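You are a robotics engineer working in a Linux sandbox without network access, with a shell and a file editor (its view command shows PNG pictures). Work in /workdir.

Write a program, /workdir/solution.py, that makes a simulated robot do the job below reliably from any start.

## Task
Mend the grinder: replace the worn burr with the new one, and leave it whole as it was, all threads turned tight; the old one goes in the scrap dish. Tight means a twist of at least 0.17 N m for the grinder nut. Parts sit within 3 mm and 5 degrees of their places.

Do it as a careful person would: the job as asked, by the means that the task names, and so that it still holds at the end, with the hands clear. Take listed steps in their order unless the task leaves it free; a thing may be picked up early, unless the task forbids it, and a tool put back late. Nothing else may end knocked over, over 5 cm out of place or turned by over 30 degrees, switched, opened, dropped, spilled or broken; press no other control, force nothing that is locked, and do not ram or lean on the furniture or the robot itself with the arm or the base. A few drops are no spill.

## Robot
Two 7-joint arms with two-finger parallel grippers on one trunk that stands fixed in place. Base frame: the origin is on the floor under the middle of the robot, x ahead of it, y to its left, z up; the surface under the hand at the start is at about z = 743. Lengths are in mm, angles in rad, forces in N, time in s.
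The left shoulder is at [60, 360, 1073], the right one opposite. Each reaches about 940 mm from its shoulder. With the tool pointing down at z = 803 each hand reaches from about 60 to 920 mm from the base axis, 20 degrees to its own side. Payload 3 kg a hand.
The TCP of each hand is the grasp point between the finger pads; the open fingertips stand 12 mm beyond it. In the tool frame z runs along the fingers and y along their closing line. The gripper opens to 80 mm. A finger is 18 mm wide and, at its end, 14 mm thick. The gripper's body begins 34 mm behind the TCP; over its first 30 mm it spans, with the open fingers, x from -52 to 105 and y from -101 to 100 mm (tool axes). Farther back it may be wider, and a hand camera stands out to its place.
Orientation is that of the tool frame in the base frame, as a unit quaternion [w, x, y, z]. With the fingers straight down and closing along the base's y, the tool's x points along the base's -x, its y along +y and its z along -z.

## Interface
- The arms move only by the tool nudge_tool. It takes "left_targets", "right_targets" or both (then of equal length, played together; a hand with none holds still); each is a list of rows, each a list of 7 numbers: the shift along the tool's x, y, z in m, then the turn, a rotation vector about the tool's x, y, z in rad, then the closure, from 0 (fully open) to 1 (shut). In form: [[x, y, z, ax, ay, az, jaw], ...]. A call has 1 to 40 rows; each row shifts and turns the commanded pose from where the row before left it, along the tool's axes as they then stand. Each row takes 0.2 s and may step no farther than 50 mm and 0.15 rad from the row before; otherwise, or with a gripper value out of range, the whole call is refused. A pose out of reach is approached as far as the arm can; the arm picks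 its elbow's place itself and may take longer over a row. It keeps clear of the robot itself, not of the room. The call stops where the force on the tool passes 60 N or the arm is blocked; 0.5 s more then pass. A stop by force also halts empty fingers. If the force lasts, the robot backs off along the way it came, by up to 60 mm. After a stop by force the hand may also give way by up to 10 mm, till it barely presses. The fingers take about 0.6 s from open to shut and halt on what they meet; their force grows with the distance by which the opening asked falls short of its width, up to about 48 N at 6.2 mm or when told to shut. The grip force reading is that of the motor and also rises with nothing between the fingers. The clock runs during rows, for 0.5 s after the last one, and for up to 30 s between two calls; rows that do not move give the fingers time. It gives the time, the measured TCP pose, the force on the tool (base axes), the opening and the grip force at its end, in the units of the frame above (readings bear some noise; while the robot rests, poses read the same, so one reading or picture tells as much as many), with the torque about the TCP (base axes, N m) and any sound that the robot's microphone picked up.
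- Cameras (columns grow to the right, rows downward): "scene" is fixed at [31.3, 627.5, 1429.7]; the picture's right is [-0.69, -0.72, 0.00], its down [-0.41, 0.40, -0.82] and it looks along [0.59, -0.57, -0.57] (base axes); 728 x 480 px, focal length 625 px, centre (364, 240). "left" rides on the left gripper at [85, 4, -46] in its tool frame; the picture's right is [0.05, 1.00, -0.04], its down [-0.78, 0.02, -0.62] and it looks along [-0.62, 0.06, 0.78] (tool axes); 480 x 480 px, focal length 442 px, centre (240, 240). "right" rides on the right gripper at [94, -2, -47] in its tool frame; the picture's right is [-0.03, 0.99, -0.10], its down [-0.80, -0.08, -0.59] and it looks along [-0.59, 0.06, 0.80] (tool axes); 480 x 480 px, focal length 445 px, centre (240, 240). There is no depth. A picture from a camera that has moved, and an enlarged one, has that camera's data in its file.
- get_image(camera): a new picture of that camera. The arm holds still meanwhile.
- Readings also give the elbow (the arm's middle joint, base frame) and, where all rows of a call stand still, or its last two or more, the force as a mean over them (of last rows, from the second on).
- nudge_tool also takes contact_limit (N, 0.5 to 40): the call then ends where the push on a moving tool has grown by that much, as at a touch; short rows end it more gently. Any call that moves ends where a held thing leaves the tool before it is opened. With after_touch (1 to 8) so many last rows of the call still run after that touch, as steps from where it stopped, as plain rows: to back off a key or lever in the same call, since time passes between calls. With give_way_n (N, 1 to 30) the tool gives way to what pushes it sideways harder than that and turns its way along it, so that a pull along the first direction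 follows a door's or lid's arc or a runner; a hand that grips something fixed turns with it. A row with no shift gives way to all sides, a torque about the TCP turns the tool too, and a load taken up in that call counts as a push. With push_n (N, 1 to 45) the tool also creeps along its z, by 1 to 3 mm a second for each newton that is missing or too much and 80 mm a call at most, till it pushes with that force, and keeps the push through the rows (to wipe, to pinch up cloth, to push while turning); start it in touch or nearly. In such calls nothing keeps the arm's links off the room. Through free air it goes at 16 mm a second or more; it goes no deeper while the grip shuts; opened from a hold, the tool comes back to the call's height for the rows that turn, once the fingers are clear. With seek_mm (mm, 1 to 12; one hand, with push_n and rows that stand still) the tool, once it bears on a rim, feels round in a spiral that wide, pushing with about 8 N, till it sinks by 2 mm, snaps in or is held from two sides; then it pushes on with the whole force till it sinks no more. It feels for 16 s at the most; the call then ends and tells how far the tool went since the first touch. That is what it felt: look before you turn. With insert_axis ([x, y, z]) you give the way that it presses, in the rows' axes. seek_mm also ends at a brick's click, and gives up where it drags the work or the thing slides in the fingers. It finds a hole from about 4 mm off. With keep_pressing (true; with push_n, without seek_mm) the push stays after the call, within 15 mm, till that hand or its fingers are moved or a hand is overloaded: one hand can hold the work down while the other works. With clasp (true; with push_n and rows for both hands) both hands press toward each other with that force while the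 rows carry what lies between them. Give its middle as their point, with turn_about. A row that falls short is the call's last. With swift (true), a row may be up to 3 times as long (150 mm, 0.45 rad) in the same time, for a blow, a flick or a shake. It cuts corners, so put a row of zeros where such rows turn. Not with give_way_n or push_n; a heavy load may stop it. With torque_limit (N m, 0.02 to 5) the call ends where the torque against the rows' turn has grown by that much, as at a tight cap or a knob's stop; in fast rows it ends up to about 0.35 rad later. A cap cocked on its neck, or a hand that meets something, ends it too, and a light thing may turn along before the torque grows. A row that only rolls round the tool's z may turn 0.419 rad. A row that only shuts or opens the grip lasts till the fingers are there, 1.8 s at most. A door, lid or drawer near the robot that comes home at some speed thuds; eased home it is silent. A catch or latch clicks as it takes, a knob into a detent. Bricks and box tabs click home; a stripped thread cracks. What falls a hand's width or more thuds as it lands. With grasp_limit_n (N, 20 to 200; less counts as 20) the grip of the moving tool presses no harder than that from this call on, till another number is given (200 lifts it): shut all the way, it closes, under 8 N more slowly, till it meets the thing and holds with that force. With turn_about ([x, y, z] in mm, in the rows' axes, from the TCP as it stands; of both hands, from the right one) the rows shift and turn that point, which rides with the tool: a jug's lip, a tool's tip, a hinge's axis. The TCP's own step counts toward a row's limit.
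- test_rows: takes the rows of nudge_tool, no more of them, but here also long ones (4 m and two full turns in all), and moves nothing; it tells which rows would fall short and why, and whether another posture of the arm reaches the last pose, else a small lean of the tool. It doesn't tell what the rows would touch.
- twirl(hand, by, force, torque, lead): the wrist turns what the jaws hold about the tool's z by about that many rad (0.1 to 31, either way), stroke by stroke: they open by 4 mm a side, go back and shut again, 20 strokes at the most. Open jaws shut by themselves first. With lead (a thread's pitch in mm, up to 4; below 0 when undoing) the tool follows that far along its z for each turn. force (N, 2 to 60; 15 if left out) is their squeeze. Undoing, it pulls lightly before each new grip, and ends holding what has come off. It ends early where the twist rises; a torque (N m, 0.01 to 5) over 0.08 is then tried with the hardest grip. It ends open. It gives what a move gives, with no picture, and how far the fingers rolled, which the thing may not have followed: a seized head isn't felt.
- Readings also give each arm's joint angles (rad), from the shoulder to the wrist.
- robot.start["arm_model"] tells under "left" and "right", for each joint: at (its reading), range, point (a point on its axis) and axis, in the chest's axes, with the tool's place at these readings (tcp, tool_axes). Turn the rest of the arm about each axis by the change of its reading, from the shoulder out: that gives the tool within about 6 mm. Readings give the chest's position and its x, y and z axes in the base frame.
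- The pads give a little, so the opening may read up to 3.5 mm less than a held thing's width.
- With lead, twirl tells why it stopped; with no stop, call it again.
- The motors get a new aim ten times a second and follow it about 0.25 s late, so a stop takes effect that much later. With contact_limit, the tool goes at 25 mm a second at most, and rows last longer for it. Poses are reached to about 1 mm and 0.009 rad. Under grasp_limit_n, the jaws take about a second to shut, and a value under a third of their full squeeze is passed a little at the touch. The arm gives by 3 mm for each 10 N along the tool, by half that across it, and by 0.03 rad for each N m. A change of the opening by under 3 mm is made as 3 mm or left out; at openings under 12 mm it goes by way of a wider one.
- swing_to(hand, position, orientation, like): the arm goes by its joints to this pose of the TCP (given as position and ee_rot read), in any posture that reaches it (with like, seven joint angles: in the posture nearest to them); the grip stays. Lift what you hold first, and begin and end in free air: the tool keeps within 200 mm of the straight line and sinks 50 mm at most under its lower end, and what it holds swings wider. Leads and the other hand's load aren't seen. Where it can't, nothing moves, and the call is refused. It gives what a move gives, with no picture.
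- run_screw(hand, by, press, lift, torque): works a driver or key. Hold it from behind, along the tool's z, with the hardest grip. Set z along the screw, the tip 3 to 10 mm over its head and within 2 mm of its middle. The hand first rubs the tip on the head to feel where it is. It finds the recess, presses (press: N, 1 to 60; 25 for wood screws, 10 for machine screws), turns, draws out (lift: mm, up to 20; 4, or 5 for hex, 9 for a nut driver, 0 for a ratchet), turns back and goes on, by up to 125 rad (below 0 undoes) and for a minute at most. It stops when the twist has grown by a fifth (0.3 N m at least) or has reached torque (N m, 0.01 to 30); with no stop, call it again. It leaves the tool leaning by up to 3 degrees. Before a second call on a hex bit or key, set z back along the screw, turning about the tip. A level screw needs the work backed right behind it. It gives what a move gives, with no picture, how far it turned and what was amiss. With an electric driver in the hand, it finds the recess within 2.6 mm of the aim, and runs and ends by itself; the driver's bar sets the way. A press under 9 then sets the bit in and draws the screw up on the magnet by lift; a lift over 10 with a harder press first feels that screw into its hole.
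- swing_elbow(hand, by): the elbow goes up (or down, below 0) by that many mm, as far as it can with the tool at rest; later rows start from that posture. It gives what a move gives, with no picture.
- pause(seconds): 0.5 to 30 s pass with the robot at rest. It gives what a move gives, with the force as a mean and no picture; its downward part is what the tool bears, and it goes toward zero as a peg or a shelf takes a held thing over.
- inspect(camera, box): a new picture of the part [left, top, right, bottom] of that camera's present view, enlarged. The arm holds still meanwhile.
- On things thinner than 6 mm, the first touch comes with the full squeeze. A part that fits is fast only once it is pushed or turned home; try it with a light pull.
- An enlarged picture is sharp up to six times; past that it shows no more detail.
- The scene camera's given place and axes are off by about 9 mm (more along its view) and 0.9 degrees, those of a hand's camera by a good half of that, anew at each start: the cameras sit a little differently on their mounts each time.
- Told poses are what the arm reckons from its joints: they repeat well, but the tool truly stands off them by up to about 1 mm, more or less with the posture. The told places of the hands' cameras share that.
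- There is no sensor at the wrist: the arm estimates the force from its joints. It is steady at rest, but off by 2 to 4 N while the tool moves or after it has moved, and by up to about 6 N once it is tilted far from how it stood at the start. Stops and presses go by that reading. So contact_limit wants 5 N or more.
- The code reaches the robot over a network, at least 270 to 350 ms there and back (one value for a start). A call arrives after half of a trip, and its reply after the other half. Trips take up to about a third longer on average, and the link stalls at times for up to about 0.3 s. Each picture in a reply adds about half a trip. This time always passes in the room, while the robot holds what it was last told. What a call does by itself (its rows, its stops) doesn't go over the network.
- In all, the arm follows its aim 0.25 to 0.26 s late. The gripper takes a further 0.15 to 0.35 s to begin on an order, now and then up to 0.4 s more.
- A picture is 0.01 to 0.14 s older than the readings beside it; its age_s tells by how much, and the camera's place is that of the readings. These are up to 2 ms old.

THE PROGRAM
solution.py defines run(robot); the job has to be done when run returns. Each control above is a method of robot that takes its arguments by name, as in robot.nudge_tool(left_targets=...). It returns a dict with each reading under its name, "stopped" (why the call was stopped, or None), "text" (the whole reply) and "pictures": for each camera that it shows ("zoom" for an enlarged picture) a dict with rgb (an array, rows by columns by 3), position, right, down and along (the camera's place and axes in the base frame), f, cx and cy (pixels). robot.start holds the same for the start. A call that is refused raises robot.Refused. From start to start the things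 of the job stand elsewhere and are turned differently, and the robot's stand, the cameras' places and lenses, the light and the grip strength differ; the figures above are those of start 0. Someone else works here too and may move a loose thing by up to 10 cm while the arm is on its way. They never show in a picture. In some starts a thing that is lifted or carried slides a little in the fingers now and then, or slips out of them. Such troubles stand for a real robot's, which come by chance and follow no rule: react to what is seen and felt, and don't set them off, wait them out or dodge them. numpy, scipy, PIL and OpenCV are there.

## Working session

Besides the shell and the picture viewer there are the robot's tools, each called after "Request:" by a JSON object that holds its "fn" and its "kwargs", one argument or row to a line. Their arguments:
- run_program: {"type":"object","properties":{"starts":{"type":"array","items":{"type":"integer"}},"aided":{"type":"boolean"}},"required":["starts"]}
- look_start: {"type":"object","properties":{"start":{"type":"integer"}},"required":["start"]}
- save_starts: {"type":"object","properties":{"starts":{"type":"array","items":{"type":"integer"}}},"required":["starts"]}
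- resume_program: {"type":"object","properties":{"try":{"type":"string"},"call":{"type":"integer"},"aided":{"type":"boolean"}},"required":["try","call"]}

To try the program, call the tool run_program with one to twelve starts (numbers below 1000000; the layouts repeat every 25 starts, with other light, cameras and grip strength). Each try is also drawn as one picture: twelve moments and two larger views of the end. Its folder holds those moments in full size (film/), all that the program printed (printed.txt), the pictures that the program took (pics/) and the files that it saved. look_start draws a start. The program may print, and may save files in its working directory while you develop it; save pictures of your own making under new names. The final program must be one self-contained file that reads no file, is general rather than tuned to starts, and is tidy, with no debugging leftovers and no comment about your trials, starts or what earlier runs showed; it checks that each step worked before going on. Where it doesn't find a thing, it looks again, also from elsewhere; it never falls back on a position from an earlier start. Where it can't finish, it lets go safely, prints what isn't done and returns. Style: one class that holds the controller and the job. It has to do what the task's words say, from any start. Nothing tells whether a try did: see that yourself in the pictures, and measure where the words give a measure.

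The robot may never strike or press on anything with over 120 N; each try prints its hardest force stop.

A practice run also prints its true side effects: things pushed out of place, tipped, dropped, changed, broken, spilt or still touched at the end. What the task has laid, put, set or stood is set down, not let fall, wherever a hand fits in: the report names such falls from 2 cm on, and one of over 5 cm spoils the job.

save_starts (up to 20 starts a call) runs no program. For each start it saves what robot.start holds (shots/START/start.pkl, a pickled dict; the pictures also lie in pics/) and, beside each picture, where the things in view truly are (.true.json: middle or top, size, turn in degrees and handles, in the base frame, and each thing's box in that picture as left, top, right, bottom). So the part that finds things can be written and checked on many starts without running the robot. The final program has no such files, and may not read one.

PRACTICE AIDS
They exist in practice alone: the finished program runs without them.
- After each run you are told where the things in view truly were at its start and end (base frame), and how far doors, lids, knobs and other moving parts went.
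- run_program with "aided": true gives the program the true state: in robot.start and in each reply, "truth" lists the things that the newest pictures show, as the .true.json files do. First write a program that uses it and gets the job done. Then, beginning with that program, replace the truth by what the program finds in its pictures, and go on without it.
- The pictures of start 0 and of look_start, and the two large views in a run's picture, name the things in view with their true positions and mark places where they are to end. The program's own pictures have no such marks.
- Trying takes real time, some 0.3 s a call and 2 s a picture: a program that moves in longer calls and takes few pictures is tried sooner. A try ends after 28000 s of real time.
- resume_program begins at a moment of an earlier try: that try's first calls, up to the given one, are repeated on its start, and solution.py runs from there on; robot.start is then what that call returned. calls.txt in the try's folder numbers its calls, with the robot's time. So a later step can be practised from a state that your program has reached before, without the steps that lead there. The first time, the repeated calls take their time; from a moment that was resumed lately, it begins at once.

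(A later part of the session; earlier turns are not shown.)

```bash
cd /workdir && cat src/30_vision.py src/50_finding.py
```

```text
    # ---------------------------------------------------------------- seeing

    def look(self):
        return self.digest(self.robot.get_image(camera='right')['pictures']['right'])

    def digest(self, picture):
        """A view: the hand's pose, and the colours and edges that its camera shows."""
        axes = np.array([picture['right'], picture['down'], picture['along']]).T @ np.linalg.inv(self.mount[1])
        rgb = cv2.GaussianBlur(picture['rgb'].astype(np.float32), (0, 0), 0.9)
        slopes = np.array([cv2.Sobel(rgb, -1, dx, 1 - dx) / 8 for dx in (1, 0)])
        grain = np.percentile(np.sqrt((slopes ** 2).sum((0, 3))), 30)
        slopes /= np.maximum(cv2.GaussianBlur(rgb.mean(2), (0, 0), 8) + 15, 100 * grain)[..., None]
        logs = np.log(cv2.GaussianBlur(rgb, (0, 0), 1) + 4)
        return SimpleNamespace(at=picture['position'] - axes @ self.mount[0], axes=axes, error=np.zeros(3),
                               focal=picture['f'], centre=np.array([picture['cx'], picture['cy']]) - 0.5,
                               size=np.array(rgb.shape[1::-1]), slopes=slopes, gaps=self.edge_gaps(*slopes),
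                               tint=logs[..., :2] - logs[..., 1:], opening=self.state['right_opening'])

    @staticmethod
    def edge_gaps(slope_x, slope_y):
        """For each of eight directions, how far each pixel is from an edge that faces that way."""
        xx, xy, yy = (slope_x ** 2).sum(2), (slope_x * slope_y).sum(2), (slope_y ** 2).sum(2)
        angle = np.arctan2(2 * xy, xx - yy) / 2
        strength = 1000 * np.sqrt(xx + yy)
        edges = cv2.Canny((strength * np.cos(angle)).astype(np.int16), (strength * np.sin(angle)).astype(np.int16),
                          22, 40, L2gradient=True) > 0
        return np.array([cv2.distanceTransform(
            (~edges | (np.abs(np.cos(angle - k * np.pi / 8)) < np.cos(21 * DEG))).astype(np.uint8), cv2.DIST_L2, 3)
            for k in range(8)])

    def camera(self, view):
        return view.at - view.error + view.axes @ self.eye_at, view.axes @ self.eye_axes

    def project(self, view, points):
        """The pixels of points, whether they are in the picture, and their depths."""
        eye, axes = self.camera(view)
        rays = (points - eye) @ axes
        depth = np.maximum(rays[..., 2], 1e-3)
        pixels = rays[..., :2] * (view.focal / depth)[..., None] + view.centre
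        return pixels, ((pixels > 2) & (pixels < view.size - 3)).all(-1), depth

    @staticmethod
    def part(kind, base, axis=UP):
        return SimpleNamespace(kind=kind, shape=SHAPES[kind], base=np.array(base, float), axis=np.array(axis, float))

    @staticmethod
    def upright(part, degrees=6):
        return part.axis[2] > np.cos(degrees * DEG)

    def middle(self, part):
        return part.base + part.axis * self.scale * part.shape.height / 2

    def flipped(self, part):
        return self.part(part.kind, 2 * self.middle(part) - part.base, -part.axis)

    def righted(self, part):
        """A burr's two ends are alike, so the upper one counts as its top."""
        return self.flipped(part) if part.kind == 'burr' and part.axis[2] < 0 else part

    def distance_to(self, part, points):
        """How far points are outside a part; reliable up to 10 mm."""
        offsets = (points - part.base) / self.scale
        along = offsets @ part.axis
        out = np.sqrt(np.maximum((offsets ** 2).sum(-1) - along ** 2, 0))
        field = part.shape.field
        return field[np.clip(4 * along + 40.5, 0, field.shape[0] - 1).astype(int),
                     np.clip(4 * out + 0.5, 0, field.shape[1] - 1).astype(int)]

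    def contour(self, part, eye):
        """Points on a part's sharp corners and silhouette as seen from the eye, and directions across them."""
        frame = frame_around(part.axis)
        eye = frame.T @ (eye - part.base) / self.scale
        rings = part.shape.rings
        outward = compass(rings[:, 2])
        points = outward * rings[:, :1] + UP * rings[:, 1:2]
        sight = np.c_[outward @ eye - rings[:, 0], eye[2] - rings[:, 1]]
        before, after = (sight * rings[:, 4:6]).sum(1) > 0, (sight * rings[:, 6:8]).sum(1) > 0
        shown = np.where(rings[:, 3] > 0, before | after, before != after)
        points, across = [points[shown]], [np.cross(points - eye, np.cross(UP, outward))[shown]]
        radius, height, flat, steep = part.shape.slices[part.shape.slices[:, 2] > 0.05].T
        cosine = (radius * flat - steep * (eye[2] - height)) / (flat * np.hypot(*eye[:2]) + 1e-9)
        grazed = np.abs(cosine) < 1
        for side in (1, -1):
            outward = compass(np.arctan2(eye[1], eye[0]) + side * np.arccos(cosine[grazed]))
            points.append(outward * radius[grazed, None] + UP * height[grazed, None])
            across.append(outward * flat[grazed, None] + UP * steep[grazed, None])
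        return part.base + self.scale * np.concatenate(points) @ frame.T, np.concatenate(across) @ frame.T

    def outline(self, view, parts, screens=()):
        """The contour points that no part or screen hides, their normals in the picture, and whose they are."""
        eye, axes = self.camera(view)
        contours = [self.contour(part, eye) for part in parts]
        points, across = (np.concatenate(column) for column in zip(*contours))
        owner = np.repeat(np.arange(len(parts)), [len(contour[0]) for contour in contours])
        rays = points[:, None] + unit(eye - points)[:, None] * np.r_[1, 2:20:2, 20:190:4][:, None]
        free = np.all([self.distance_to(part, rays).min(1) > -0.45 for part in (*parts, *screens)], 0)
        return points[free], unit((across[free] @ axes)[:, :2]), owner[free]

    @staticmethod
    def nearest_edges(view, pixels, normals, reach):
        """How far along its normal each pixel is from a fitting edge, and whether there is one within reach."""
        steps = np.arange(-reach - 1, reach + 1.01, 0.5)
        probes = (pixels[:, None] + steps[:, None] * normals[:, None]).astype(np.float32)
        slope_x, slope_y = (cv2.remap(slope, probes, None, cv2.INTER_LINEAR) for slope in view.slopes)
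        x, y = normals.T[..., None, None]
        sheer = np.linalg.norm(slope_x * x + slope_y * y, axis=2)
        askew = np.linalg.norm(slope_y * x - slope_x * y, axis=2)[:, 2:-2]
        inner = sheer[:, 2:-2]
        peaks = (inner >= sheer[:, 1:-3]) & (inner > sheer[:, 3:-1]) & (inner > 0.025) & (askew < 0.45 * inner)
        merit = peaks * np.sqrt(np.minimum(inner, 0.2)) * np.exp(-0.5 * (steps[2:-2] / (0.6 * reach)) ** 2)
        rows, best = np.arange(len(pixels)), merit.argmax(1) + 2
        before, top, after = sheer[rows, best - 2], sheer[rows, best], sheer[rows, best + 2]
        fraction = np.clip(0.5 * (before - after) / np.minimum(before - 2 * top + after, -1e-6), -0.5, 0.5)
        return steps[best] + fraction, peaks.any(1)

    def agreement(self, view, parts, screens=()):
        """The share of the parts' outline that lies on edges in the picture, allowing for a blurred camera."""
        points, normals, _ = self.outline(view, parts, screens)
        pixels, inside, depth = self.project(view, points)
        if inside.sum() < 20:
            return 0.
        reach = max(1, round(1.2 * view.focal / np.median(depth)) / 2)
        misses, found = self.nearest_edges(view, pixels[inside], normals[inside], reach)
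        return (1 - 0.3 * np.abs(misses[found]) / reach).sum() / max(inside.sum(), 0.5 * len(inside)) / self.sharpness

    def sweep(self, view, parts, shifts):
        """Try the parts at many shifts: the best match with the picture, and its shift."""
        points, normals, _ = self.outline(view, parts)
        chosen = np.linspace(0, len(points) - 1, 90).astype(int)
        facing = np.round(np.arctan2(normals[chosen, 1], normals[chosen, 0]) * 8 / np.pi).astype(int) % 8
        pixels, inside, depth = self.project(view, points[chosen] + shifts[:, None])
        x, y = np.moveaxis(np.clip(pixels + 0.5, 0, view.size - 1).astype(int), -1, 0)
        slack = 1.5 + 3 * view.focal / depth
        along, athwart = (np.maximum(0, 1 - view.gaps[way, y, x] / slack) for way in (facing, (facing + 4) % 8))
        matches = ((along - 0.4 * athwart) * inside).mean(1)
        return matches.max(), shifts[matches.argmax()]

    def fit(self, views, parts, reaches, shift=(10, 10, 0), play=(0, 0, 0), tilt=0, calibrate=False, screens=()):
        """Move the parts till their outlines lie on the edges in the views. shift (all together), play and
        tilt (each by itself) say how far they may be off. Calibrating also frees their size and the camera."""
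        spread = np.concatenate([shift, np.array([0.04, 6, 6, 6, 0.015, 0.015, 0.015]) * calibrate,
                                 *[np.r_[np.multiply(play, PLAY[part.kind]), [tilt] * 3] for part in parts]]) + 1e-7
        total = np.zeros(len(spread))
        for reach in reaches:
            units = np.r_[spread, np.full(3 * len(views), 0.15 * reach)]
            system, pull = np.eye(len(units)), -np.concatenate([total] + [view.error for view in views]) / units
            for number, view in enumerate(views):
                rates, misses = self.misfit(view, parts, reach, screens)
                rates = np.c_[rates, np.kron(np.eye(len(views))[number], rates[:, :3])] * units
                weights = 1 / (reach ** 2 + 16 * misses ** 2)
                system += rates.T * weights @ rates
                pull += rates.T @ (weights * misses)
            change, errors = np.split(np.linalg.solve(system, pull) * units, [len(spread)])
            total += change
            self.adjust(parts, change)
            for view, error in zip(views, errors.reshape(-1, 3)):
                view.error = view.error + error

    def misfit(self, view, parts, reach, screens):
        """How fast outline points move with each unknown of a fit, and how many pixels they are off their edges."""
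        points, normals, owner = self.outline(view, parts, screens)
        pixels, used, depth = self.project(view, points)
        misses = np.zeros(len(points))
        if used.any():
            misses[used], used[used.copy()] = self.nearest_edges(view, pixels[used], normals[used], reach)
        eye, axes = self.camera(view)
        rates = np.c_[view.focal * normals, -(normals * (pixels - view.centre)).sum(1)] @ axes.T / depth[:, None]
        columns = [rates, (rates * (points - parts[0].base)).sum(1, keepdims=True),
                   -rates @ view.axes, -np.cross(points - eye, rates) @ view.axes]
        for number, part in enumerate(parts):
            columns.append(np.c_[rates, np.cross(points - self.middle(part), rates)] * (owner == number)[:, None])
        return np.hstack(columns)[used], misses[used]

    def adjust(self, parts, change):
        origin = parts[0].base
        self.scale *= 1 + change[3]
        self.eye_at, self.eye_axes = self.eye_at + change[4:7], rotation(change[7:10]) @ self.eye_axes
        for part, own in zip(parts, change[10:10 + 6 * len(parts)].reshape(-1, 6)):
            part.base = part.base + change[:3] + change[3] * (part.base - origin) + own[:3]
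            middle = self.middle(part)
            part.axis = rotation(own[3:]) @ part.axis
            part.base = part.base + middle - self.middle(part)

    # ---------------------------------------------------------------- finding things

    def view_pose(self, target, distance, turn, dip):
        heading = self.from_shoulder('right', target)[0] + turn * DEG
        eye = distance * self.eye_axes[:, 2] + self.eye_at
        return pose(target - tool_axes(heading, dip * DEG) @ eye, heading, dip * DEG)

    def look_at(self, target, distance, turns=(180,), dips=(60, 70, 80, 90)):
        """Look at a point from the first of the given sides that the arm reaches with ease and has room at."""
        heights = self.heights(16)
        if not self.held:
            self.opening['right'] = FULL_OPENING
        for extra in (0, 60, 120):
            poses = [self.view_pose(target, distance + extra, turn, dip) for turn in turns for dip in dips]
            for view_pose in sorted(poses, key=lambda view_pose: max(self.strain(view_pose), 3)):
                points = np.r_[hand_points(view_pose, FULL_OPENING), self.arm_points(view_pose)]
                if self.clearance(points, heights) > 20 and self.travel(view_pose):
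                    return self.look()
        return None

    def survey(self, places):
        for place in places:
            view = self.look_at(np.array([*place, self.table]), 490)
            if view:
                yield view

    def assembled(self, base, kinds=('foot', 'barrel', 'head', 'nut')):
        """Parts in their places in a grinder that stands on a point."""
        return [self.part(kind, base + UP * SEAT[kind] * self.scale) for kind in kinds]

    def tiles(self, view, size):
        """The middles of the squares of the table in which a view shows anything at all."""
        gaps, shown = self.unfold(view, view.gaps.min(0))
        busy = (inset(~(shown & (gaps < 2) & self.top)) < 0.6 * size)[::size // CELL, ::size // CELL]
        return [np.array([*place, self.table]) for place in MAP[::size // CELL, ::size // CELL][busy]]

    def has_colour(self, view, name, part):
        pixels, inside, _ = self.project(view, self.skin(part))
        x, y = pixels[inside].astype(int).T
        low, high = REDNESS[name]
        return inside.any() and low < np.median(view.tint[y, x, 0]) - self.table_tint[0] < high

    def glimpse(self, view, build):
        """Search a whole view for the parts that build puts at a place: likely finds, with their agreement."""
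        matches = [(*self.sweep(view, build(tile), square(44, 4)), tile) for tile in self.tiles(view, 80)]
        finds = []
        for _, shift, tile in sorted(matches, key=RATING)[-5:]:
            parts = build(tile + shift)
            self.fit([view], parts, [4, 3, 2, 2])
            finds.append((self.agreement(view, parts), parts))
        return finds

    def look_round(self, base):
        """Views of the grinder from several sides; none if it is not there."""
        views = []
        for height, distance, turns, dips in ((90, 340, (180,), (90,)), (125, 190, (345,), (90,)),
                                              (125, 190, (230,), (90,)), (125, 190, (115,), (90,)),
                                              (90, 245, (60, 45), (8, 25))):
            view = self.look_at(base + UP * height, distance, turns, dips)
            if view:
                if self.sweep(view, self.assembled(base), square(44, 2))[0] < 0.33:
                    return []
                views.append(view)
        return views

    def fit_grinder(self, base, scale, near_views, far_views):
        """Fit the whole grinder and the camera to views, from one first guess. Gives the agreement and the result."""
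        (self.eye_at, self.eye_axes), self.scale = self.mount, scale
        parts, views = self.assembled(base), [copy(view) for view in near_views]
        top = parts[2:]
        for view in views:
            view.error = self.sweep(view, top, self.sweep(view, parts, square(44, 2))[1] + square(12, 2))[1]
        self.fit(views, top, [12, 10, 8, 6, 4], shift=(15, 15, 10), calibrate=True)
        parts = self.assembled(top[0].base - UP * SEAT['head'] * self.scale)
        for view in map(copy, far_views):
            match, view.error = self.sweep(view, parts, square(30, 2))
            if match > 0.55:
                views.append(view)
        self.fit(views, parts, [16, 14, 12, 10, 8, 6, 5, 4, 3, 3, 2, 2, 2],
                 shift=(15, 15, 10), play=(0.5, 0.5, 0.3), calibrate=True)
        agreement = np.mean([self.agreement(view, parts) * (np.abs(view.error).max() < 2)
                             for view in views[:len(near_views)]])
        return agreement, parts, (self.eye_at, self.eye_axes), self.scale

    def calibrate(self, base, far_views, least):
        """Find the grinder's place and size, the height of the table, and how the camera truly sits on the hand.
        Tells whether the result has at least so much agreement."""
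        views = self.look_round(base)
        if len(views) < 4:
            return False
        fits = [self.fit_grinder(base + UP * rise, scale, views, far_views)
                for scale in (0.95, 1, 1.05) for rise in (-8, 0, 8)]
        agreement, parts, (self.eye_at, self.eye_axes), self.scale = max(fits, key=RATING)
        if agreement < least:
            (self.eye_at, self.eye_axes), self.scale = self.mount, 1.
            return False
        self.table = parts[0].base[2]
        self.sharpness = min(1, self.sharpness * agreement / 0.72)
        self.things = {part.kind: part for part in parts}
        self.things['worn burr'] = self.part('burr', parts[0].base + UP * SEAT['burr'] * self.scale)
        return True

    def sight_grinder(self, views):
        """The likeliest find of the whole grinder on the table, if there is one."""
        finds = [(agreement, parts) for view in views for agreement, parts in self.glimpse(view, self.assembled)
                 if self.has_colour(view, 'barrel', parts[1]) and inset(~self.top)[cells(parts[0].base)] < 20]
        return max([(0.27, None), *finds], key=RATING)[1]

    def get_bearings(self):
        """Find the table, the grinder and the dishes."""
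        for places, least in ((SURVEY, 0.52), (WIDER_SURVEY + SURVEY, 0.48), (SURVEY[::-1] + WIDER_SURVEY, 0.4)):
            views = list(self.survey(places))
            for middle in [WORKPLACE, *np.array(SURVEY)]:
                self.map_table(views, middle)
                parts = self.sight_grinder(views)
                if parts:
                    self.things = {part.kind: part for part in parts}
                    if not self.calibrate(parts[0].base, views, least):
                        break
                    self.map_table(views, middle)
                    self.spot_dishes(views)
                    return
        raise RuntimeError('the grinder was not found')

    def seat_error(self, part):
        """How far a part is from its place in the grinder: sideways and upward."""
        offset = part.base - self.things['foot'].base
        return np.hypot(*offset[:2]), offset[2] - SEAT[part.kind] * self.scale

    def on_shaft(self, part):
        return np.linalg.norm((self.middle(part) - self.things['foot'].base)[:2]) < 14

    def seated(self, part):
        sideways, upward = self.seat_error(part)
        return sideways < 3.5 and abs(upward) < 3 and self.upright(part, 5)

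    def stack(self):
        return [part for part in self.things.values() if self.on_shaft(part)]

    def spot(self, view, parts, radius=30, **freedom):
        """Find parts in a view near where they are thought to be, and note their place."""
        screens = [self.carried(self.here())] if self.held else []
        rough = self.sweep(view, parts, square(radius, 2))[1]
        away = 2 * unit((parts[0].base - self.camera(view)[0]) * (1 - UP))
        trials = []
        for shift in (0, rough, rough - away, rough + away):
            trial = [self.part(part.kind, part.base + shift, part.axis) for part in parts]
            self.fit([view], trial, [6, 4, 3, 2, 2], screens=screens, **freedom)
            trials.append((self.agreement(view, trial, screens), trial))
        agreement, best = max(trials, key=RATING)
        if agreement < SEEN:
            return False
        for part, found in zip(parts, best):
            part.base, part.axis = found.base, found.axis
        return True

    def check_stack(self, radius=16):
        """Look, from where the hand is, that the foot and what is on its shaft have stayed in place."""
        if not self.spot(self.look(), self.stack(), radius, play=(0.7, 0.7, 0)):
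            raise LookupError('the grinder is not where it was')

    def view_of(self, part):
        """A near view of a part: from where the hand is, if that will do."""
        at, axes = self.measured('right')
        sight = (self.middle(part) - at) @ axes - self.eye_at
        distance = 230 + 0.5 * part.shape.height
        if np.linalg.norm(sight) < distance + 40 and unit(sight) @ self.eye_axes[:, 2] > np.cos(16 * DEG):
            return self.look()
        turn = np.clip((self.here()[3] - self.from_shoulder('right', part.base)[0]) / DEG, 100, 260)
        return self.look_at(self.middle(part), distance, (turn, 180), (85, 95)) or self.look()

    def sight_stack(self):
        """Look for the foot and what is on its shaft, where a lost part may sit too and hide the rest."""
        foot, stack = self.things['foot'], self.stack()
        extras = [[]] + [[name.split()[-1]] for name in self.lost]

        def look_closely(radius):
            view = self.view_of(foot)
            return any(self.spot(view, stack + self.assembled(foot.base, kinds), radius, play=(0.7, 0.7, 0.3))
                       for kinds in extras)

        def build(base, kinds):
            moved = [self.part(part.kind, part.base - foot.base + base, part.axis) for part in stack]
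            return moved + self.assembled(base, kinds)

        if look_closely(60):
            return True
        for view in self.survey([foot.base[:2]] + SURVEY):
            finds = [find for kinds in extras for find in self.glimpse(view, partial(build, kinds=kinds))]
            agreement, found = max(finds, key=RATING, default=(0, None))
            if agreement > 0.5:
                for part, place in zip(stack, found):
                    part.base = place.base
                if look_closely(30):
                    return True
        return False

    def find_stack(self):
        if not self.sight_stack():
            raise RuntimeError('the grinder no longer stands in view')

    def find_dish(self, name):
        """Look closely where a dish was last seen, and then all over the table."""
        views = self.survey(SURVEY[::-1] + WIDER_SURVEY)
        while True:
            for turns in ((100, 60), (180, 140)):
                if name in self.dishes:
                    view = self.look_at(self.dishes.pop(name).middle, 340, turns)
                    if view and name in self.spot_dishes([view]):
                        return self.dishes[name]
            view = next(views, None)
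            if not view:
                raise RuntimeError(f'the {name} was not found')
            if name in self.spot_dishes([view]):
                return self.dishes[name]

    def resting(self, kind, place, axis):
        """A part that rests on the table or in a dish, with its middle over a place."""
        part = self.part(kind, place, axis)
        part.base[:2] += (place - self.middle(part))[:2]
        part.base[2] += self.floor_under(place) - self.skin(part)[:, 2].min()
        return part

    def strays(self, view):
        """Places on the bare table where a view shows something that is not accounted for."""
        edges = (np.sqrt((view.slopes ** 2).sum((0, 3))) > 0.07).astype(np.uint8)
        for part in self.things.values():
            hull = cv2.convexHull(np.clip(self.project(view, self.skin(part))[0], -3000, 3000).astype(np.int32))
            cv2.polylines(cv2.fillConvexPoly(edges, hull, 0), [hull], True, 0, 14)
        edges, shown = self.unfold(view, edges)
        odd = (edges > 0) & shown & (inset(self.top) > 10) & (self.heights(14) == 0)
        patches, count = ndimage.label(inset(~odd) < 10)
        places = [MAP[odd & (patches == number + 1)] for number in range(count)]
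        return [np.array([*place.mean(0), self.table]) for place in places if len(place) > 25]

    def guesses(self, name, view, place, radius):
        """The likeliest ways in which a part rests near a place or on the shaft, best first."""
        kind, foot = name.split()[-1], self.things['foot']
        others = [part for other, part in self.things.items() if other != name]
        shifts, trials = square(radius, 3), []
        for other in others:
            shifts = shifts[np.linalg.norm((place + shifts - self.middle(other))[:, :2], axis=1) > other.shape.radius]
        for axis in [UP, -UP, *compass(np.arange(0, 360, 20) * DEG)] if len(shifts) else []:
            match, shift = self.sweep(view, [self.resting(kind, place, axis)], shifts)
            trials.append((match, self.resting(kind, place + shift, axis)))
        parts = [part for _, part in trials[:2] + sorted(trials[2:], key=RATING)[-4:]]
        for axis in (UP, -UP):
            part = self.resting(kind, foot.base, axis)
            lifts = np.arange(SEAT[kind], 164, 2.)[:, None, None] * UP * self.scale
            part.base += self.sweep(view, [part], (lifts + square(6, 2)).reshape(-1, 3))[1]
            parts.append(part)
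        rated = []
        for part in parts:
            self.fit([view], [part], [5, 4, 3, 2, 2], shift=(10, 10, 1), tilt=0.15, screens=others)
            if self.has_colour(view, name, part):
                rated.append((self.agreement(view, [part], others), part))
        return sorted(rated, key=RATING, reverse=True)

    def weigh(self, part, views, others):
        """Fit a part to close views. Gives how many edges it explains, its mean agreement, and the part."""
        views = [copy(view) for view in views]
        self.fit(views, [part], [12, 9, 6, 4, 3, 2, 2], shift=(10, 10, 5), tilt=0.2, screens=others)
        agreement = np.array([self.agreement(view, [part], others) for view in views])
        lengths = [len(self.outline(view, [part], others)[0]) for view in views]
        return (agreement - 0.4) @ lengths, agreement.mean(), part

    def jiggled(self, part):
        """A part as it might lie if it leant on a rim or a neighbour."""
        moved = self.resting(part.kind, self.middle(part), unit(part.axis + self.dice.normal(0, 0.1, 3)))
        moved.base += np.r_[self.dice.normal(0, 2.5, 2), self.dice.uniform(0, 4)]
        return moved

    def confirm(self, name, middle):
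        """Look at a place closely from two sides, and note how the part lies if it is there. Of the ways that fit,
        the one that explains the most edges wins: that tells a part's two ends apart."""
        others = [part for other, part in self.things.items() if other != name]
        distance = 170 + SHAPES[name.split()[-1]].height
        views = [self.look_at(middle, distance, turns, (85, 95, 70)) for turns in ((120, 90), (240, 190))]
        views = [view for view in views if view]
        guesses = [part for view in views for _, part in self.guesses(name, view, middle, 30)[:4]]
        fits = []
        while guesses and len(fits) < 60:
            fits += [self.weigh(part, views, others) for guess in guesses for part in (guess, self.flipped(guess))]
            _, agreement, likeliest = max(fits, key=itemgetter(1))
            guesses = [self.jiggled(likeliest) for _ in range(4)] if 0.3 < agreement < 0.6 else []
        fits = [fit for fit in fits if fit[1] > SEEN]
        if fits:
            self.spot_dishes(views)
            self.things[name] = self.righted(max(fits, key=RATING)[2])
            self.lost.pop(name, None)
        return bool(fits)

    def hunt(self, name):
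        """Search for a part that is not where it was thought to be: there first, then all over the table."""
        last, tried = self.lost[name], []
        for view in self.survey([last[:2]] + SURVEY + WIDER_SURVEY):
            self.spot_dishes([view])
            places = [(0.35 - np.linalg.norm((place - last)[:2]) / 2000, place) for place in self.strays(view)]
            places += [(0, dish.middle) for dish in self.dishes.values()]
            finds = [(agreement + bonus, self.middle(guess))
                     for bonus, place in places for agreement, guess in self.guesses(name, view, place, 48)[:1]]
            for rating, middle in sorted(finds, key=RATING, reverse=True)[:3]:
                if rating > 0.55 and sum(np.linalg.norm(middle - old) < 30 for old in tried) < 2:
                    if self.confirm(name, middle):
                        return
                    tried.append(middle)
        raise RuntimeError(f'the {name} was not found')

    def still_there(self, name):
        """Look whether a part is about where it was thought to be, and note just where."""
        part = self.things[name]
        if self.on_shaft(part):
            view, others = self.view_of(part), [other for other in self.stack() if other is not part]
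            return self.spot(view, self.stack(), play=(0.7, 0.7, 1.5)) and self.agreement(view, [part], others) > 0.45
        if not self.upright(part):
            return self.confirm(name, self.middle(part))
        view = self.view_of(part)
        self.spot_dishes([view])
        return self.spot(view, [part])

    def find(self, name):
        if name in self.things and not self.still_there(name):
            self.lost[name] = self.middle(self.things.pop(name))
        if name in self.lost:
            in_view = self.sight_stack()
            self.hunt(name)
            if not in_view:
                self.find_stack()
        return self.things[name]
```

```bash
cd /workdir && cat dev/ly.py dev/x_drop.py dev/tail.py dev/build.sh dev/sub.py dev/off.py; ls; ls tries | tail -30; df -h . | tail -1
```

```text
from off import *
run='/workdir/runs/039_start21'
st=pickle.load(open(run+'/state.pkl','rb')); m=S.GrinderMender(types.SimpleNamespace(start=st['start']))
vars(m).update(pickle.loads(pickle.dumps(st['saves'][179])))
D=S.DEG
part=m.things['barrel']; print(part.base,part.axis,m.from_shoulder('right',part.base))
dips=S.ALL_DIPS
def cost(g):
    lean=np.arctan2(part.axis@S.compass(g[3]),part.axis[2]); return min(m.rest_cost('barrel',lean+d-g[4]) for d in dips)
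G=sorted(((c+cost(g),c,g) for c,g in m.grasps('barrel',S.ALL_DIPS)),key=S.RATING)
for t,c,g in G[:8]: print('grasp',round(t,1),round(c,1),g[:3],g[3:]/D)
g=G[0][2]; p=m.things.pop('barrel'); ax=S.tool_axes(*g[3:]); m.aim['right']=(g[:3],ax)
m.held=types.SimpleNamespace(name='barrel',kind='barrel',width=60,base=(p.base-g[:3])@ax,axis=p.axis@ax); m.here=lambda hand='right':g
spots=m.free_spots()
for c,s in spots: print('spot',round(c,1),s)
R=sorted(m.releases(spots),key=S.RATING); seen=set()
for c,r in R:
    if round(r[4]/D) not in seen: seen.add(round(r[4]/D)); print('rel',round(c,1),r[:3],r[3:]/D,'tilt',np.arccos(m.carried(r).axis[2])/D)

def RESUME(m):
    f = m.robot.T['grinder foot']['centre']; key = min(FEET, key=lambda k: np.hypot(FEET[k][0] - f[0], FEET[k][1] - f[1]))
    plan = list(PLAN.get(key, [])); count = {}; nudge = m.nudge
    def dropping(h, rows, **o):
        who = [f.name for f in traceback.extract_stack()]
        if m.held and h == 'right' and 'travel' in who and len(rows) > 6:
            n = m.held.name; count[n] = count.get(n, 0) + 1
            for p in plan:
                if p[:2] == (n, count[n]):
                    k = int(p[2] * (len(rows) - 4)); jaw = 1 - (m.width(m.held.kind) + 7) / 80; m.log('DROP', n)
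                    m.robot.nudge_tool(right_targets=rows[:k] + [r[:6] + [jaw] for r in rows[k:k + 4]])
                    for r in rows[:k + 4]:
                        at, axes = m.aim[h]; m.aim[h] = (at + 1000 * axes @ r[:3], axes @ rotation(r[3:6]))
                    return nudge(h, [[0.] * 6 + [1.]])
        return nudge(h, rows, **o)
    m.nudge = dropping; m.mend()
FEET = {0: [401.0, 61.0], 1: [500.0, -80.0], 2: [584.0, -170.0], 3: [531.0, -129.0], 4: [585.0, -84.0], 5: [433.0, 46.0], 6: [764.0, -15.0], 7: [477.0, 57.0], 8: [435.0, -60.0], 9: [658.0, -89.0], 10: [501.0, 32.0], 11: [514.0, -139.0], 12: [513.0, 28.0], 13: [347.0, -161.0], 14: [713.0, -97.0], 15: [579.0, 74.0], 16: [714.0, -8.0], 17: [554.0, -223.0], 18: [505.0, -95.0], 19: [533.0, -114.0], 20: [587.0, -62.0], 21: [598.0, -31.0], 22: [560.0, 25.0], 23: [458.0, -43.0], 24: [534.0, -74.0]}
PLAN = {24: [('nut', 2, .3), ('nut', 1, .5)], 20: [('head', 1, .3)], 21: [('barrel', 1, .4)], 22: [('nut', 1, .2), ('worn burr', 1, .3)], 16: [('new burr', 1, .4)], 13: [('head', 2, .6), ('barrel', 2, .3)], 11: [('nut', 1, .1), ('head', 1, .1)], 4: [('worn burr', 1, .2), ('new burr', 1, .8)], 7: [('barrel', 1, .2)], 17: [('nut', 2, .8), ('head', 2, .8)], 18: [('barrel', 2, .6)], 19: [('new burr', 1, .5), ('nut', 2, .6)]}

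# ======================================================================= development hooks
import pickle, time, traceback, sys
from copy import deepcopy
TRUE = {'foot': 'grinder foot', 'barrel': 'grinder barrel', 'head': 'grinder head', 'nut': 'grinder nut', 'worn burr': 'worn burr', 'new burr': 'burr'}
np.set_printoptions(suppress=True, linewidth=250, precision=1, floatmode='fixed')
class Spy:
    def __init__(s, robot): s._r = robot; s.start = robot.start; s.Refused = robot.Refused; s.n = 0; s.m = None; s.T = {}; s.t = 0; s.take(robot.start)
    def take(s, r):
        s.t = r.get('time_s', s.t)
        for t in r.get('truth') or []:
            o = s.T.get(t['name']); s.T[t['name']] = t
            if s.m and o and 'centre' in t and 'leaf' not in t['name'] and (np.abs(np.subtract(o['centre'], t['centre'])).max() > 1.5 or abs(o['tilt'] - t['tilt']) > 2):
                s.m.log('    TRUE', t['name'], t['centre'], 'tilt', t['tilt'], 'yaw', t['yaw'])
    def __getattr__(s, name):
        def call(**kw):
            r = getattr(s._r, name)(**kw); s.n += 1; s.take(r); return r
        return call
class Dev(GrinderMender):
    def __init__(s, robot):
        s.f = open('log.txt', 'w'); spy = Spy(robot); super().__init__(spy); spy.m = s; s.saves = {}
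    def log(s, *a): print(f'#{s.robot.n} {s.robot.t:.0f}s', *a, file=s.f, flush=True)
    def nudge(s, h, rows, **o):
        who = [f.name for f in traceback.extract_stack()[-5:-1] if f.name != 'wrap']
        try: return super().nudge(h, rows, **o)
        finally:
            r = s.state; p = s.measured(h)[0]
            extra = [l[:150] for l in r['text'].split('\n') if not l.startswith(('left_', 'right_', 'time_s', 'chest')) and l != r['stopped'] and 'joints allow' not in l and 'stops so far' not in l]
            s.log('      .', '>'.join(who[-2:]), h[0], len(rows), p - UP * s.table, (s.here(h)[3:] / DEG).round().astype(int), 'e', p - s.aim[h][0], 'F', np.array(r[h + '_ft_force']), 'Tz', r[h + '_ft_torque'][2], 'op', r[h + '_opening'], 'J', np.array(r[h + '_joint angles']), 'STOP ' + r['stopped'][:90] if r['stopped'] else '', *extra)
    def err(s, name):
        t = s.robot.T.get(TRUE[name]); p = s.things.get(name)
        if p is None: return f'{name}: none'
        return f"{name} {s.middle(p)} tilt {np.degrees(np.arccos(np.clip(p.axis[2],-1,1))):.0f}" + (f" err {s.middle(p) - t['centre']} truetilt {t['tilt']}" if t else '')
    def agreement(s, *a):
        r = super().agreement(*a); s.last = max(getattr(s, 'last', 0), r); return r
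    def spot(s, view, parts, *a, **k):
        s.last = 0; ok = super().spot(view, parts, *a, **k)
        s.log('    spot', ok, round(s.last, 2), ' | '.join(s.err(n) for n, p in s.things.items() if any(p is q for q in (parts[0], parts[-1])))); return ok
    def turn_down(s, *a):
        r = super().turn_down(*a); T = s.robot.T
        s.log('    twist', r, 'left', s.state['left_ft_force'][2], *[T[n]['yaw'] for n in ('grinder nut', 'grinder foot') if n in T]); return r
    def in_reach(s, path, hand='right'):
        ok = super().in_reach(path, hand)
        if not ok: s.log('    not in reach', hand, path[-1][:3], path[-1][3:] / DEG)
        return ok
    def snapshot(s):
        s.saves[s.robot.n] = deepcopy({k: v for k, v in vars(s).items() if k not in ('robot', 'f', 'saves', 'state') and not callable(v)})
def hook(name):
    fn = getattr(GrinderMender, name)
    def wrap(s, *a, **k):
        label = [x for x in a if isinstance(x, str)]
        if name in ('prepare', 'lay_aside', 'scrap', 'put_on'): s.snapshot(); s.log('==', name, *label)
        try: r = fn(s, *a, **k)
        except Exception as e: s.log('  !!', name, *label, repr(e), '' if type(e) in (LookupError, RuntimeError) else traceback.format_exc()); raise
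        s.log('  ', name, *label, '->', s.err(label[0]) if name in ('find', 'confirm') else r if isinstance(r, (bool, list)) else ''); return r
    wrap.__name__ = name; setattr(Dev, name, wrap)
for _n in 'prepare lay_aside scrap put_on tighten calibrate find confirm hunt pick set_down slide_on steady unscrew screw_on recover spot_dishes find_stack make_room'.split(): hook(_n)
def run(robot):
    m = Dev(robot); t0 = time.time()
    try:
        if 'RESUME' in globals(): RESUME(m)
        else: m.mend()
    except Exception: m.log(traceback.format_exc()); print(traceback.format_exc()[-600:])
    finally:
        m.log('END scale', m.scale, 'table', m.table, 'eye', m.eye_at - m.mount[0], 'real', time.time() - t0); m.snapshot()
        pickle.dump(dict(saves=m.saves, start=robot.start), open('state.pkl', 'wb'))
#!/bin/sh
cd /workdir
if [ "$1" = final ]; then cat src/[0-9]*.py > solution.py; else cat src/[0-8]*.py dev/tail.py $1 > solution.py; fi
python -m py_compile solution.py && wc -l solution.py
def sub(p,a,b):
    import glob
    p=glob.glob(f'/workdir/src/{p}*.py')[0] if isinstance(p,str) and p[:2].isdigit() else p
    s=open(p).read(); assert s.count(a)==1,(p,s.count(a),a); open(p,'w').write(s.replace(a,b))
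def method(name,new):
    """replace a whole method of the class (with decorator) by new text"""
    import glob,re
    for p in glob.glob('/workdir/src/*.py'):
        s=open(p).read(); m=re.search(r'^(    @staticmethod\n)?    def '+name+r'\(.*?(?=^    def |^    @|^    # ---|\Z)',s,re.S|re.M)
        if m: open(p,'w').write(s[:m.start()]+(new.strip('\n')+'\n\n' if new.strip() else '')+s[m.end():]); return
    raise KeyError(name)
"""offline helpers: load the sections as a module, replay logged pictures"""
import sys,glob,pickle,types,time,cv2,numpy as np
sys.path.insert(0,'/workdir/dev')
from show import sheet
S=types.ModuleType('S'); src=''.join(open(f).read() for f in sorted(glob.glob('/workdir/src/[0-8]*.py'))); open('/tmp/S.py','w').write(src); exec(compile(src,'/tmp/S.py','exec'),S.__dict__)
np.set_printoptions(suppress=True,linewidth=200,precision=2)
NAMES={'foot':'grinder foot','barrel':'grinder barrel','head':'grinder head','nut':'grinder nut','burr':'worn burr'}
def pic(e):
    p=dict(e['pic']); p['rgb']=cv2.imdecode(p['rgb'],1)[...,::-1]; return p
def mender(d,s=None):
    st=dict(d['start'])
    if 'pictures' not in st: st['pictures']=pickle.load(open(f'/workdir/shots/{s}/start.pkl','rb'))['pictures']
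    return S.GrinderMender(types.SimpleNamespace(start=st))
def view(m,e):
    p=pic(e); v=m.digest(p); v.im=np.ascontiguousarray(p['rgb'][...,::-1]); return v
def draw(m,v,parts,size=400,crop=True):
    P,n,_=m.outline(v,parts); uv,ins,_=m.project(v,P)
    if not ins.any(): return cv2.resize(v.im,(size,size))
    uv,n=uv[ins],n[ins]; g=m.nearest_edges(v,uv,n,1.5)[1]
    c=(uv.max(0)+uv.min(0))/2; z=size/(np.ptp(uv,axis=0).max()+30)
    if not crop: c=np.array([240,240]); z=size/480
    im=cv2.warpAffine(v.im,np.array([[z,0,size/2-z*c[0]],[0,z,size/2-z*c[1]]]),(size,size),flags=cv2.INTER_CUBIC)
    for p,k in zip(uv,g): cv2.circle(im,tuple(np.round((p-c)*z+size/2).astype(int)),1,(0,255,0) if k else (0,0,255),-1)
    return im
def calibrated(s):
    d=pickle.load(open(f'/workdir/data/a{s}.pkl','rb')); L=d['log']; f=L[4]['truth']['grinder foot']
    m=mender(d,s); V=[view(m,e) for e in L]
    P=[m.part(n,np.r_[f['centre'][:2],m.table+S.SEAT[n]]) for n in ('foot','barrel','head','nut')]; W=[]
    for v in V[:11]:
        sc,e=m.sweep(v,P,S.square(40,2))
        if sc>0.5: v.error=e; W.append(v)
    m.fit(W,P,[16,14,12,10,8,6,5,4,3,3,2,2,2],shift=(15,15,10),play=(.5,.5,.3),calibrate=True)
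    return m,V,L,P
import json,os
def folder(run): return run if os.path.isdir(run) else f'/workdir/runs/{run}'
def pictures(run):
    """call number -> picture file"""
    d=folder(run); calls=[int(l.split()[0]) for l in open(d+'/calls.txt') if 'get_image' in l]
    files=sorted((f for f in glob.glob(d+'/pics/*_right.png') if '000_' not in f),key=lambda f:int(os.path.basename(f).split('_')[0]))
    return dict(sorted(zip(calls[::-1],files[::-1])))
def load(f):
    p={k:np.array(v) if isinstance(v,list) else v for k,v in json.load(open(f[:-4]+'.json')).items()}; p['rgb']=cv2.imread(f)[...,::-1]; return p
def restore(run,call):
    """the mender as it was at the last snapshot before a call, and a function giving views by call number"""
    d=pickle.load(open(folder(run)+'/state.pkl','rb')); m=S.GrinderMender(types.SimpleNamespace(start=d['start']))
    ks=[k for k in d['saves'] if k<=call]
    if ks: vars(m).update(d['saves'][max(ks)])
    P=pictures(run)
    def V(n):
        p=load(P[n]); v=m.digest(p); v.im=np.ascontiguousarray(p['rgb'][...,::-1]); return v
    return m,V
__pycache__
data
dev
pics
runs
shots
solution.py
src
start0
/dev/vda        252G   10G   72G  13% /ls: cannot access 'tries': No such file or directory
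```

```bash
cd /workdir && wc -l solution.py src/*.py && ls runs | tail -80 | tr '\n' ' ' && nproc && cat dev/reach.py | head -40 && head -30 data/reach.txt && cat dev/fake.py | head -80
```

```text
  1518 solution.py
   187 src/00_head.py
    27 src/10_init.py
    89 src/20_motion.py
   183 src/30_vision.py
   174 src/40_room.py
   330 src/50_finding.py
   248 src/60_handling.py
   126 src/70_nut.py
   151 src/80_job.py
     3 src/99_run.py
  3036 total
037_start73 037_start85 038_start61 038_start63 038_start69 038_start85 039_start11 039_start13 039_start16 039_start17 039_start18 039_start19 039_start20 039_start21 039_start22 039_start24 039_start4 039_start7 040_start21 040_start7 041_start102 041_start103 041_start104 041_start105 041_start106 041_start107 041_start108 041_start109 041_start110 041_start111 041_start112 041_start113 042_start63 042_start69 042_start73 042_start85 043_start0 043_start1 043_start105 043_start112 043_start14 043_start15 043_start23 043_start9 044_start114 044_start115 044_start116 044_start117 044_start118 044_start119 044_start120 044_start121 044_start122 044_start123 044_start124 044_start125 045_start126 045_start127 045_start128 045_start129 045_start130 045_start131 045_start132 045_start133 045_start134 045_start135 045_start136 045_start137 046_start138 046_start139 046_start140 046_start141 046_start142 046_start143 046_start144 046_start145 046_start146 046_start147 046_start148 046_start149 2

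def run(robot):
    import pickle,time
    m=GrinderMender(robot); m.go(LEFT_REST,hand='left'); out={}; t0=time.time()
    k=int(abs(robot.start['right_position'][0])*10)
    b=25*DEG; S0=np.array([60,-360,741.])
    m.go(pose(S0+compass(b)*520+UP*260,b+180*DEG))
    for r in (370,450,560,680,800):
        for dip,z in ((12,70),(22,36),(32,24),(46,24),(65,20),(90,16),(120,18)):
            line=''
            for h in range(0,421,20):
                P=S0+compass(b)*r
                path=[pose(S0+compass(b)*520+UP*260,b+h*DEG,dip*DEG),pose(P+UP*200,b+h*DEG,dip*DEG),pose(P+UP*z,b+h*DEG,dip*DEG)]
                t=robot.test_rows(right_targets=m.rows('right',path,1000,.45))['text']; out[r,dip,h]=t
                line+=' .  ' if 'fall short' in t else f'{h:3d} '
            open('reach.txt','a').write(f'{r} {dip:3d}: {line}\n')
    print(time.time()-t0); pickle.dump(out,open('reach.pkl','wb'))
370  12:  .   20  40  60  80 100 120 140 160 180 200 220 240 260 280 300 320  .   .   .  400 420 
370  22:  .   20  40  60  80 100 120 140 160 180 200 220 240 260 280 300 320 340  .   .  400 420 
370  32:  .   20  40  60  80 100 120 140 160 180 200 220 240 260 280 300 320 340  .   .  400  .  
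370  46:  .   20  40  60  80 100 120 140 160 180 200 220 240 260 280 300 320 340  .  380  .   .  
370  65:  .   20  40  60  80 100 120 140 160 180 200 220 240 260 280 300 320 340 360  .   .  420 
370  90:  .   20  40  60  80 100 120 140 160 180 200 220 240 260 280 300 320 340 360 380 400 420 
370 120:  .   20  40  60  80 100 120 140 160 180 200 220 240 260 280 300 320 340 360 380 400 420 
450  12:  .   20  40  60  80 100 120 140 160 180 200 220 240 260 280 300 320 340  .   .  400 420 
450  22:  .   20  40  60  80 100 120 140 160 180 200 220 240 260 280 300 320 340  .   .  400 420 
450  32:  .   20  40  60  80 100 120 140 160 180 200 220 240 260 280 300 320 340  .   .  400  .  
450  46:   0  20  40  60  80 100 120 140 160 180 200 220 240 260 280 300 320 340 360 380 400  .  
450  65:  .   20  40  60  80 100 120 140 160 180 200 220 240 260 280 300 320 340 360 380 400 420 
450  90:  .   20  40  60  80 100 120 140 160 180 200 220 240 260 280 300 320 340 360 380 400 420 
450 120:  .   20  40  60  80 100 120 140 160 180 200 220 240 260 280 300 320 340 360 380 400 420 
560  12:  .   20  40  60  80 100 120 140  .   .   .  220 240 260 280 300 320 340  .   .  400  .  
560  22:  .   20  40  60  80 100 120 140 160  .  200 220 240 260 280 300 320 340  .   .  400  .  
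560  32:  .   20  40  60  80 100 120 140 160 180 200 220 240 260 280 300 320 340  .  380 400  .  
560  46:   0  20  40  60  80 100 120 140 160 180 200 220 240 260 280 300 320 340 360 380 400  .  
560  65:  .   20  40  60  80 100 120 140 160 180 200 220 240 260 280 300 320 340 360 380 400 420 
560  90:  .   20  40  60  80 100 120 140 160 180 200 220 240 260 280 300 320 340 360 380 400 420 
560 120:  .   .   40  60  80 100 120 140 160 180 200 220 240 260 280 300 320 340 360 380 400 420 
680  12:  .   20  40  60  80 100  .   .   .   .   .   .   .  260 280 300 320 340  .   .  400  .  
680  22:  .   20  40  60  80 100  .   .   .   .   .   .   .  260 280 300 320 340  .   .  400  .  
680  32:  .   20  40  60  80 100  .   .   .   .   .   .   .  260 280 300 320 340  .  380 400  .  
680  46:   0  20  40  60  80 100 120  .   .   .   .   .  240 260 280 300 320 340 360 380 400  .  
680  65:  .   20  40  60  80 100 120 140 160 180 200 220 240 260 280 300 320 340 360 380 400  .  
680  90:  .   .   40  60  80 100 120 140 160 180 200 220 240 260 280 300 320 340 360 380 400 420 
680 120:  .   .   .   60  80 100 120 140 160 180 200 220 240 260 280 300 320 340 360 380 400 420 
800  12:  .   20  40  60  .   .   .   .   .   .   .   .   .   .   .  300 320 340  .   .   .   .  
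800  22:  .   20  40  60  .   .   .   .   .   .   .   .   .   .   .  300 320 340  .   .   .   .  
"""planner smoke test: ideal robot, no pictures"""
import sys,json; sys.path.insert(0,'/workdir/dev')
from off import *
from scipy.spatial.transform import Rotation
DEG=S.DEG;UP=S.UP
class Fake:
    class Refused(Exception): pass
    def __init__(s,st):
        s.start=st; s.s={k:v for k,v in st.items() if k!='pictures'}; s.s['text']=''; s.s['stopped']=None; s.P={}
        for h in ('left','right'):
            w,x,y,z=st[h+'_ee_rot']; s.P[h]=[np.array(st[h+'_position'],float),Rotation.from_quat([x,y,z,w]).as_matrix(),np.pi*S.SIDE[h]]
    def test_rows(s,**k):
        assert len(list(k.values())[0])<=40,len(list(k.values())[0]); return dict(text='ok')
    def pause(s,**k): return s.s
    def nudge_tool(s,**k):
        h='left' if 'left_targets' in k else 'right'; rows=k[h+'_targets']; p,R,hd=s.P[h]; assert 1<=len(rows)<=40; json.dumps(k)
        for r in rows:
            assert np.linalg.norm(r[:3])<=.05 and np.linalg.norm(r[3:6])<=(.419 if r[3]==r[4]==0 else .15) and 0<=r[6]<=1,r
            p=p+R@r[:3]*1000; R=R@S.rotation(r[3:6]); a=np.arctan2(R[0,1],-R[1,1]); hd+=(a-hd+np.pi)%(2*np.pi)-np.pi
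        s.P[h]=[p,R,hd]; q=Rotation.from_matrix(R).as_quat(); b=np.arctan2(p[1]+360*S.SIDE[h],p[0]-60)
        s.s=dict(s.s); s.s.update({h+'_position':p,h+'_ee_rot':[q[3],*q[:3]],h+'_joint angles':[0]*6+[np.pi-S.SIDE[h]*(hd-b)],'time_s':s.s['time_s']+.2*len(rows)+.85})
        m=s.m; near=min(m.things.values(),key=lambda t:np.linalg.norm(t.base+t.axis*S.GRASP.get(t.kind,999)-p),default=None)
        s.s[h+'_opening']=max(80*(1-rows[-1][6]),m.held.width if m.held and h=='right' else m.width(near.kind) if near else 0)
        s.s['stopped']='torque' if 'torque_limit' in k and p[2]<m.table+152.5*m.scale+15 else None
        import traceback
        if traceback.extract_stack()[-4].name=='screw_on' and rows[-1][2]<0: s.s['right_position']=p-UP*3
        return s.s
class M(S.GrinderMender):
    def look(s): return types.SimpleNamespace()
    def spot(s,*a,**k): return True
    def agreement(s,*a): return 1
    def spot_dishes(s,v): return list(s.dishes)
    def hunt(s,name): s.things[name]=s.truth.pop(name); del s.lost[name]
    def rel(s,g): return f"h{(g[3]-s.from_shoulder('right',g)[0])/DEG:.0f} d{g[4]/DEG:.0f} z{g[2]-s.table:.0f} s{s.strain(g):.1f}"
    def close_on(s,name,g): s.out.append(f"P {name[:4]} "+s.rel(g)); super().close_on(name,g)
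    def let_go(s,part):
        if not s.on_shaft(part): s.out.append(f"R {(part.base-s.things['foot'].base)[:2].astype(int)} "+s.rel(s.here())+f" t{np.degrees(np.arccos(s.carried(s.here()).axis[2].clip(-1,1))):.0f}")
        super().let_go(part)
    def get_bearings(s): pass
    def find_dish(s,n): s.look_at(s.dishes[n].middle,340,(100,60)); return s.dishes[n]
def world(n):
    T={}
    for f in glob.glob(f'/workdir/shots/{n}/pics/*.true.json')+glob.glob(f'/workdir/shots/{n+25}/pics/*.true.json'):
        for t in json.load(open(f))['things']: T[t['name']]=t
    r=Fake(pickle.load(open(f'/workdir/shots/{n}/start.pkl','rb'))); m=r.m=M(r); f=T['grinder foot']; m.out=[]
    m.table=f['foot_top_z'][0]; m.scale=f['size'][2]/161; G=np.r_[f['centre'][:2],m.table]
    m.things={p.kind:p for p in m.assembled(G)}; m.things['worn burr']=m.part('burr',G+UP*21*m.scale)
    m.truth={'new burr':m.part('burr',np.r_[T['burr']['centre'][:2],m.table+4])}
    T.setdefault('scrap dish',dict(centre=G+[110,110,0],size=[98,103],yaw=0))
    for k in ('scrap dish','spares dish'): m.dishes[k]=types.SimpleNamespace(middle=np.r_[T[k]['centre'][:2],m.table],half=np.array(T[k]['size'][:2])/2+2,angle=T[k]['yaw']*DEG)
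    L=T.get('grinder leaflet') or T.get('box leaflet') or dict(yaw=-90,centre=[max(800,G[0]+120,T['scrap dish']['centre'][0]+90)+100,0],size=[0,200])
    nn=S.compass((L['yaw']+90)*DEG)[:2]; beyond=S.MAP@nn-(nn@L['centre'][:2]-L['size'][1]/2)
    m.ground=np.clip(1.5*beyond,0,290).astype(np.float32); m.top=(beyond<5)&(beyond>-490)&(S.MAP[...,1]<280)&(S.MAP[...,1]>-700)
    return m
if __name__=='__main__':
    for n in eval(sys.argv[1]):
        m=world(n); t=time.time(); m.mend(); print(n,m.things['foot'].base[:2],f"sim {m.state['time_s']:.0f} cpu {time.time()-t:.0f}",' | '.join(m.out))
```

```bash
cd /workdir && cat runs/046_start139/printed.txt; ls runs/046_start139; cat runs/046_start147/printed.txt; cat dev/slides.py; ls runs/*/state.pkl | wc -l
```

```text
Trying again: the head slipped out of the fingers.
Trying again: the head slipped out of the fingers.
Trying again: the nut slipped out of the fingers.
Trying again: the nut slipped out of the fingers.
Trying again: the nut slipped out of the fingers.
Trying again: the hand did not get at the nut.
Trying again: the hand did not get at the nut.
Trying again: the hand did not get at the nut.
Trying again: the hand did not get at the nut.
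Trying again: the hand did not get at the nut.
Trying again: the hand did not get at the nut.
Trying again: the hand did not get at the nut.
Trying again: the hand did not get at the nut.
Trying again: the hand did not get at the nut.
Trying again: the hand did not get at the nut.
Trying again: the hand did not get at the nut.
Trying again: the hand did not get at the nut.
Trying again: the hand did not get at the nut.
Giving up: it did not work in several tries. Not done: put on the nut, scrap the worn burr.
calls.txt
film
film.png
pics
printed.txt
solution.py
Trying again: the barrel slipped out of the fingers.
Giving up: the barrel was not found. Not done: lay aside the barrel, scrap the worn burr, put on the new burr, put on the barrel, put on the head, put on the nut, scrap the worn burr.
import sys,re; sys.path.insert(0,'/workdir/dev')
from off import S,np
for run in sys.argv[1:]:
    L=open(f'/workdir/runs/{run}/log.txt').read().split('\n'); table=float(re.search(r'table (\S+)',[l for l in L if ' END ' in l][0])[1])
    T={}; ref={}; out=[]; n=0
    for l in L:
        m=re.search(r'TRUE (.*?) \[(.*?)\] tilt (\S+)',l)
        if m: T[m[1]]=(np.array(eval(m[2])),float(m[3]))
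        elif ' . ' in l and l.split()[4]=='r':
            g=re.findall(r'\[(.*?)\]',l); p=np.array(g[0].split(),float)+[0,0,table]; h,d=np.array(g[1].split(),float)*S.DEG
            if '>grip' in l: ref={}
            for k,(c,t) in T.items():
                o=(c-p)@S.tool_axes(h,d)
                if 'lift_off' in l or 'follow' in l or 'creep' in l:
                    if k not in ref and np.linalg.norm(o)<45: ref[k]=o; n+=1; (abs(o[0])>2.5 and d>1.5) and out.append(f"{l.split()[0]} {k[-6:]} first {o.round()}")
                    elif k in ref and np.linalg.norm(o-ref[k])>2.6: out.append(f"{l.split()[0]} {l.split()[3][:8]} {k[-6:]} {(o-ref[k]).round().astype(int)} t{t:.0f}"); ref[k]=o
            T={}
    print(run[9:],n,*out[:6],sep=' | ')
77
```

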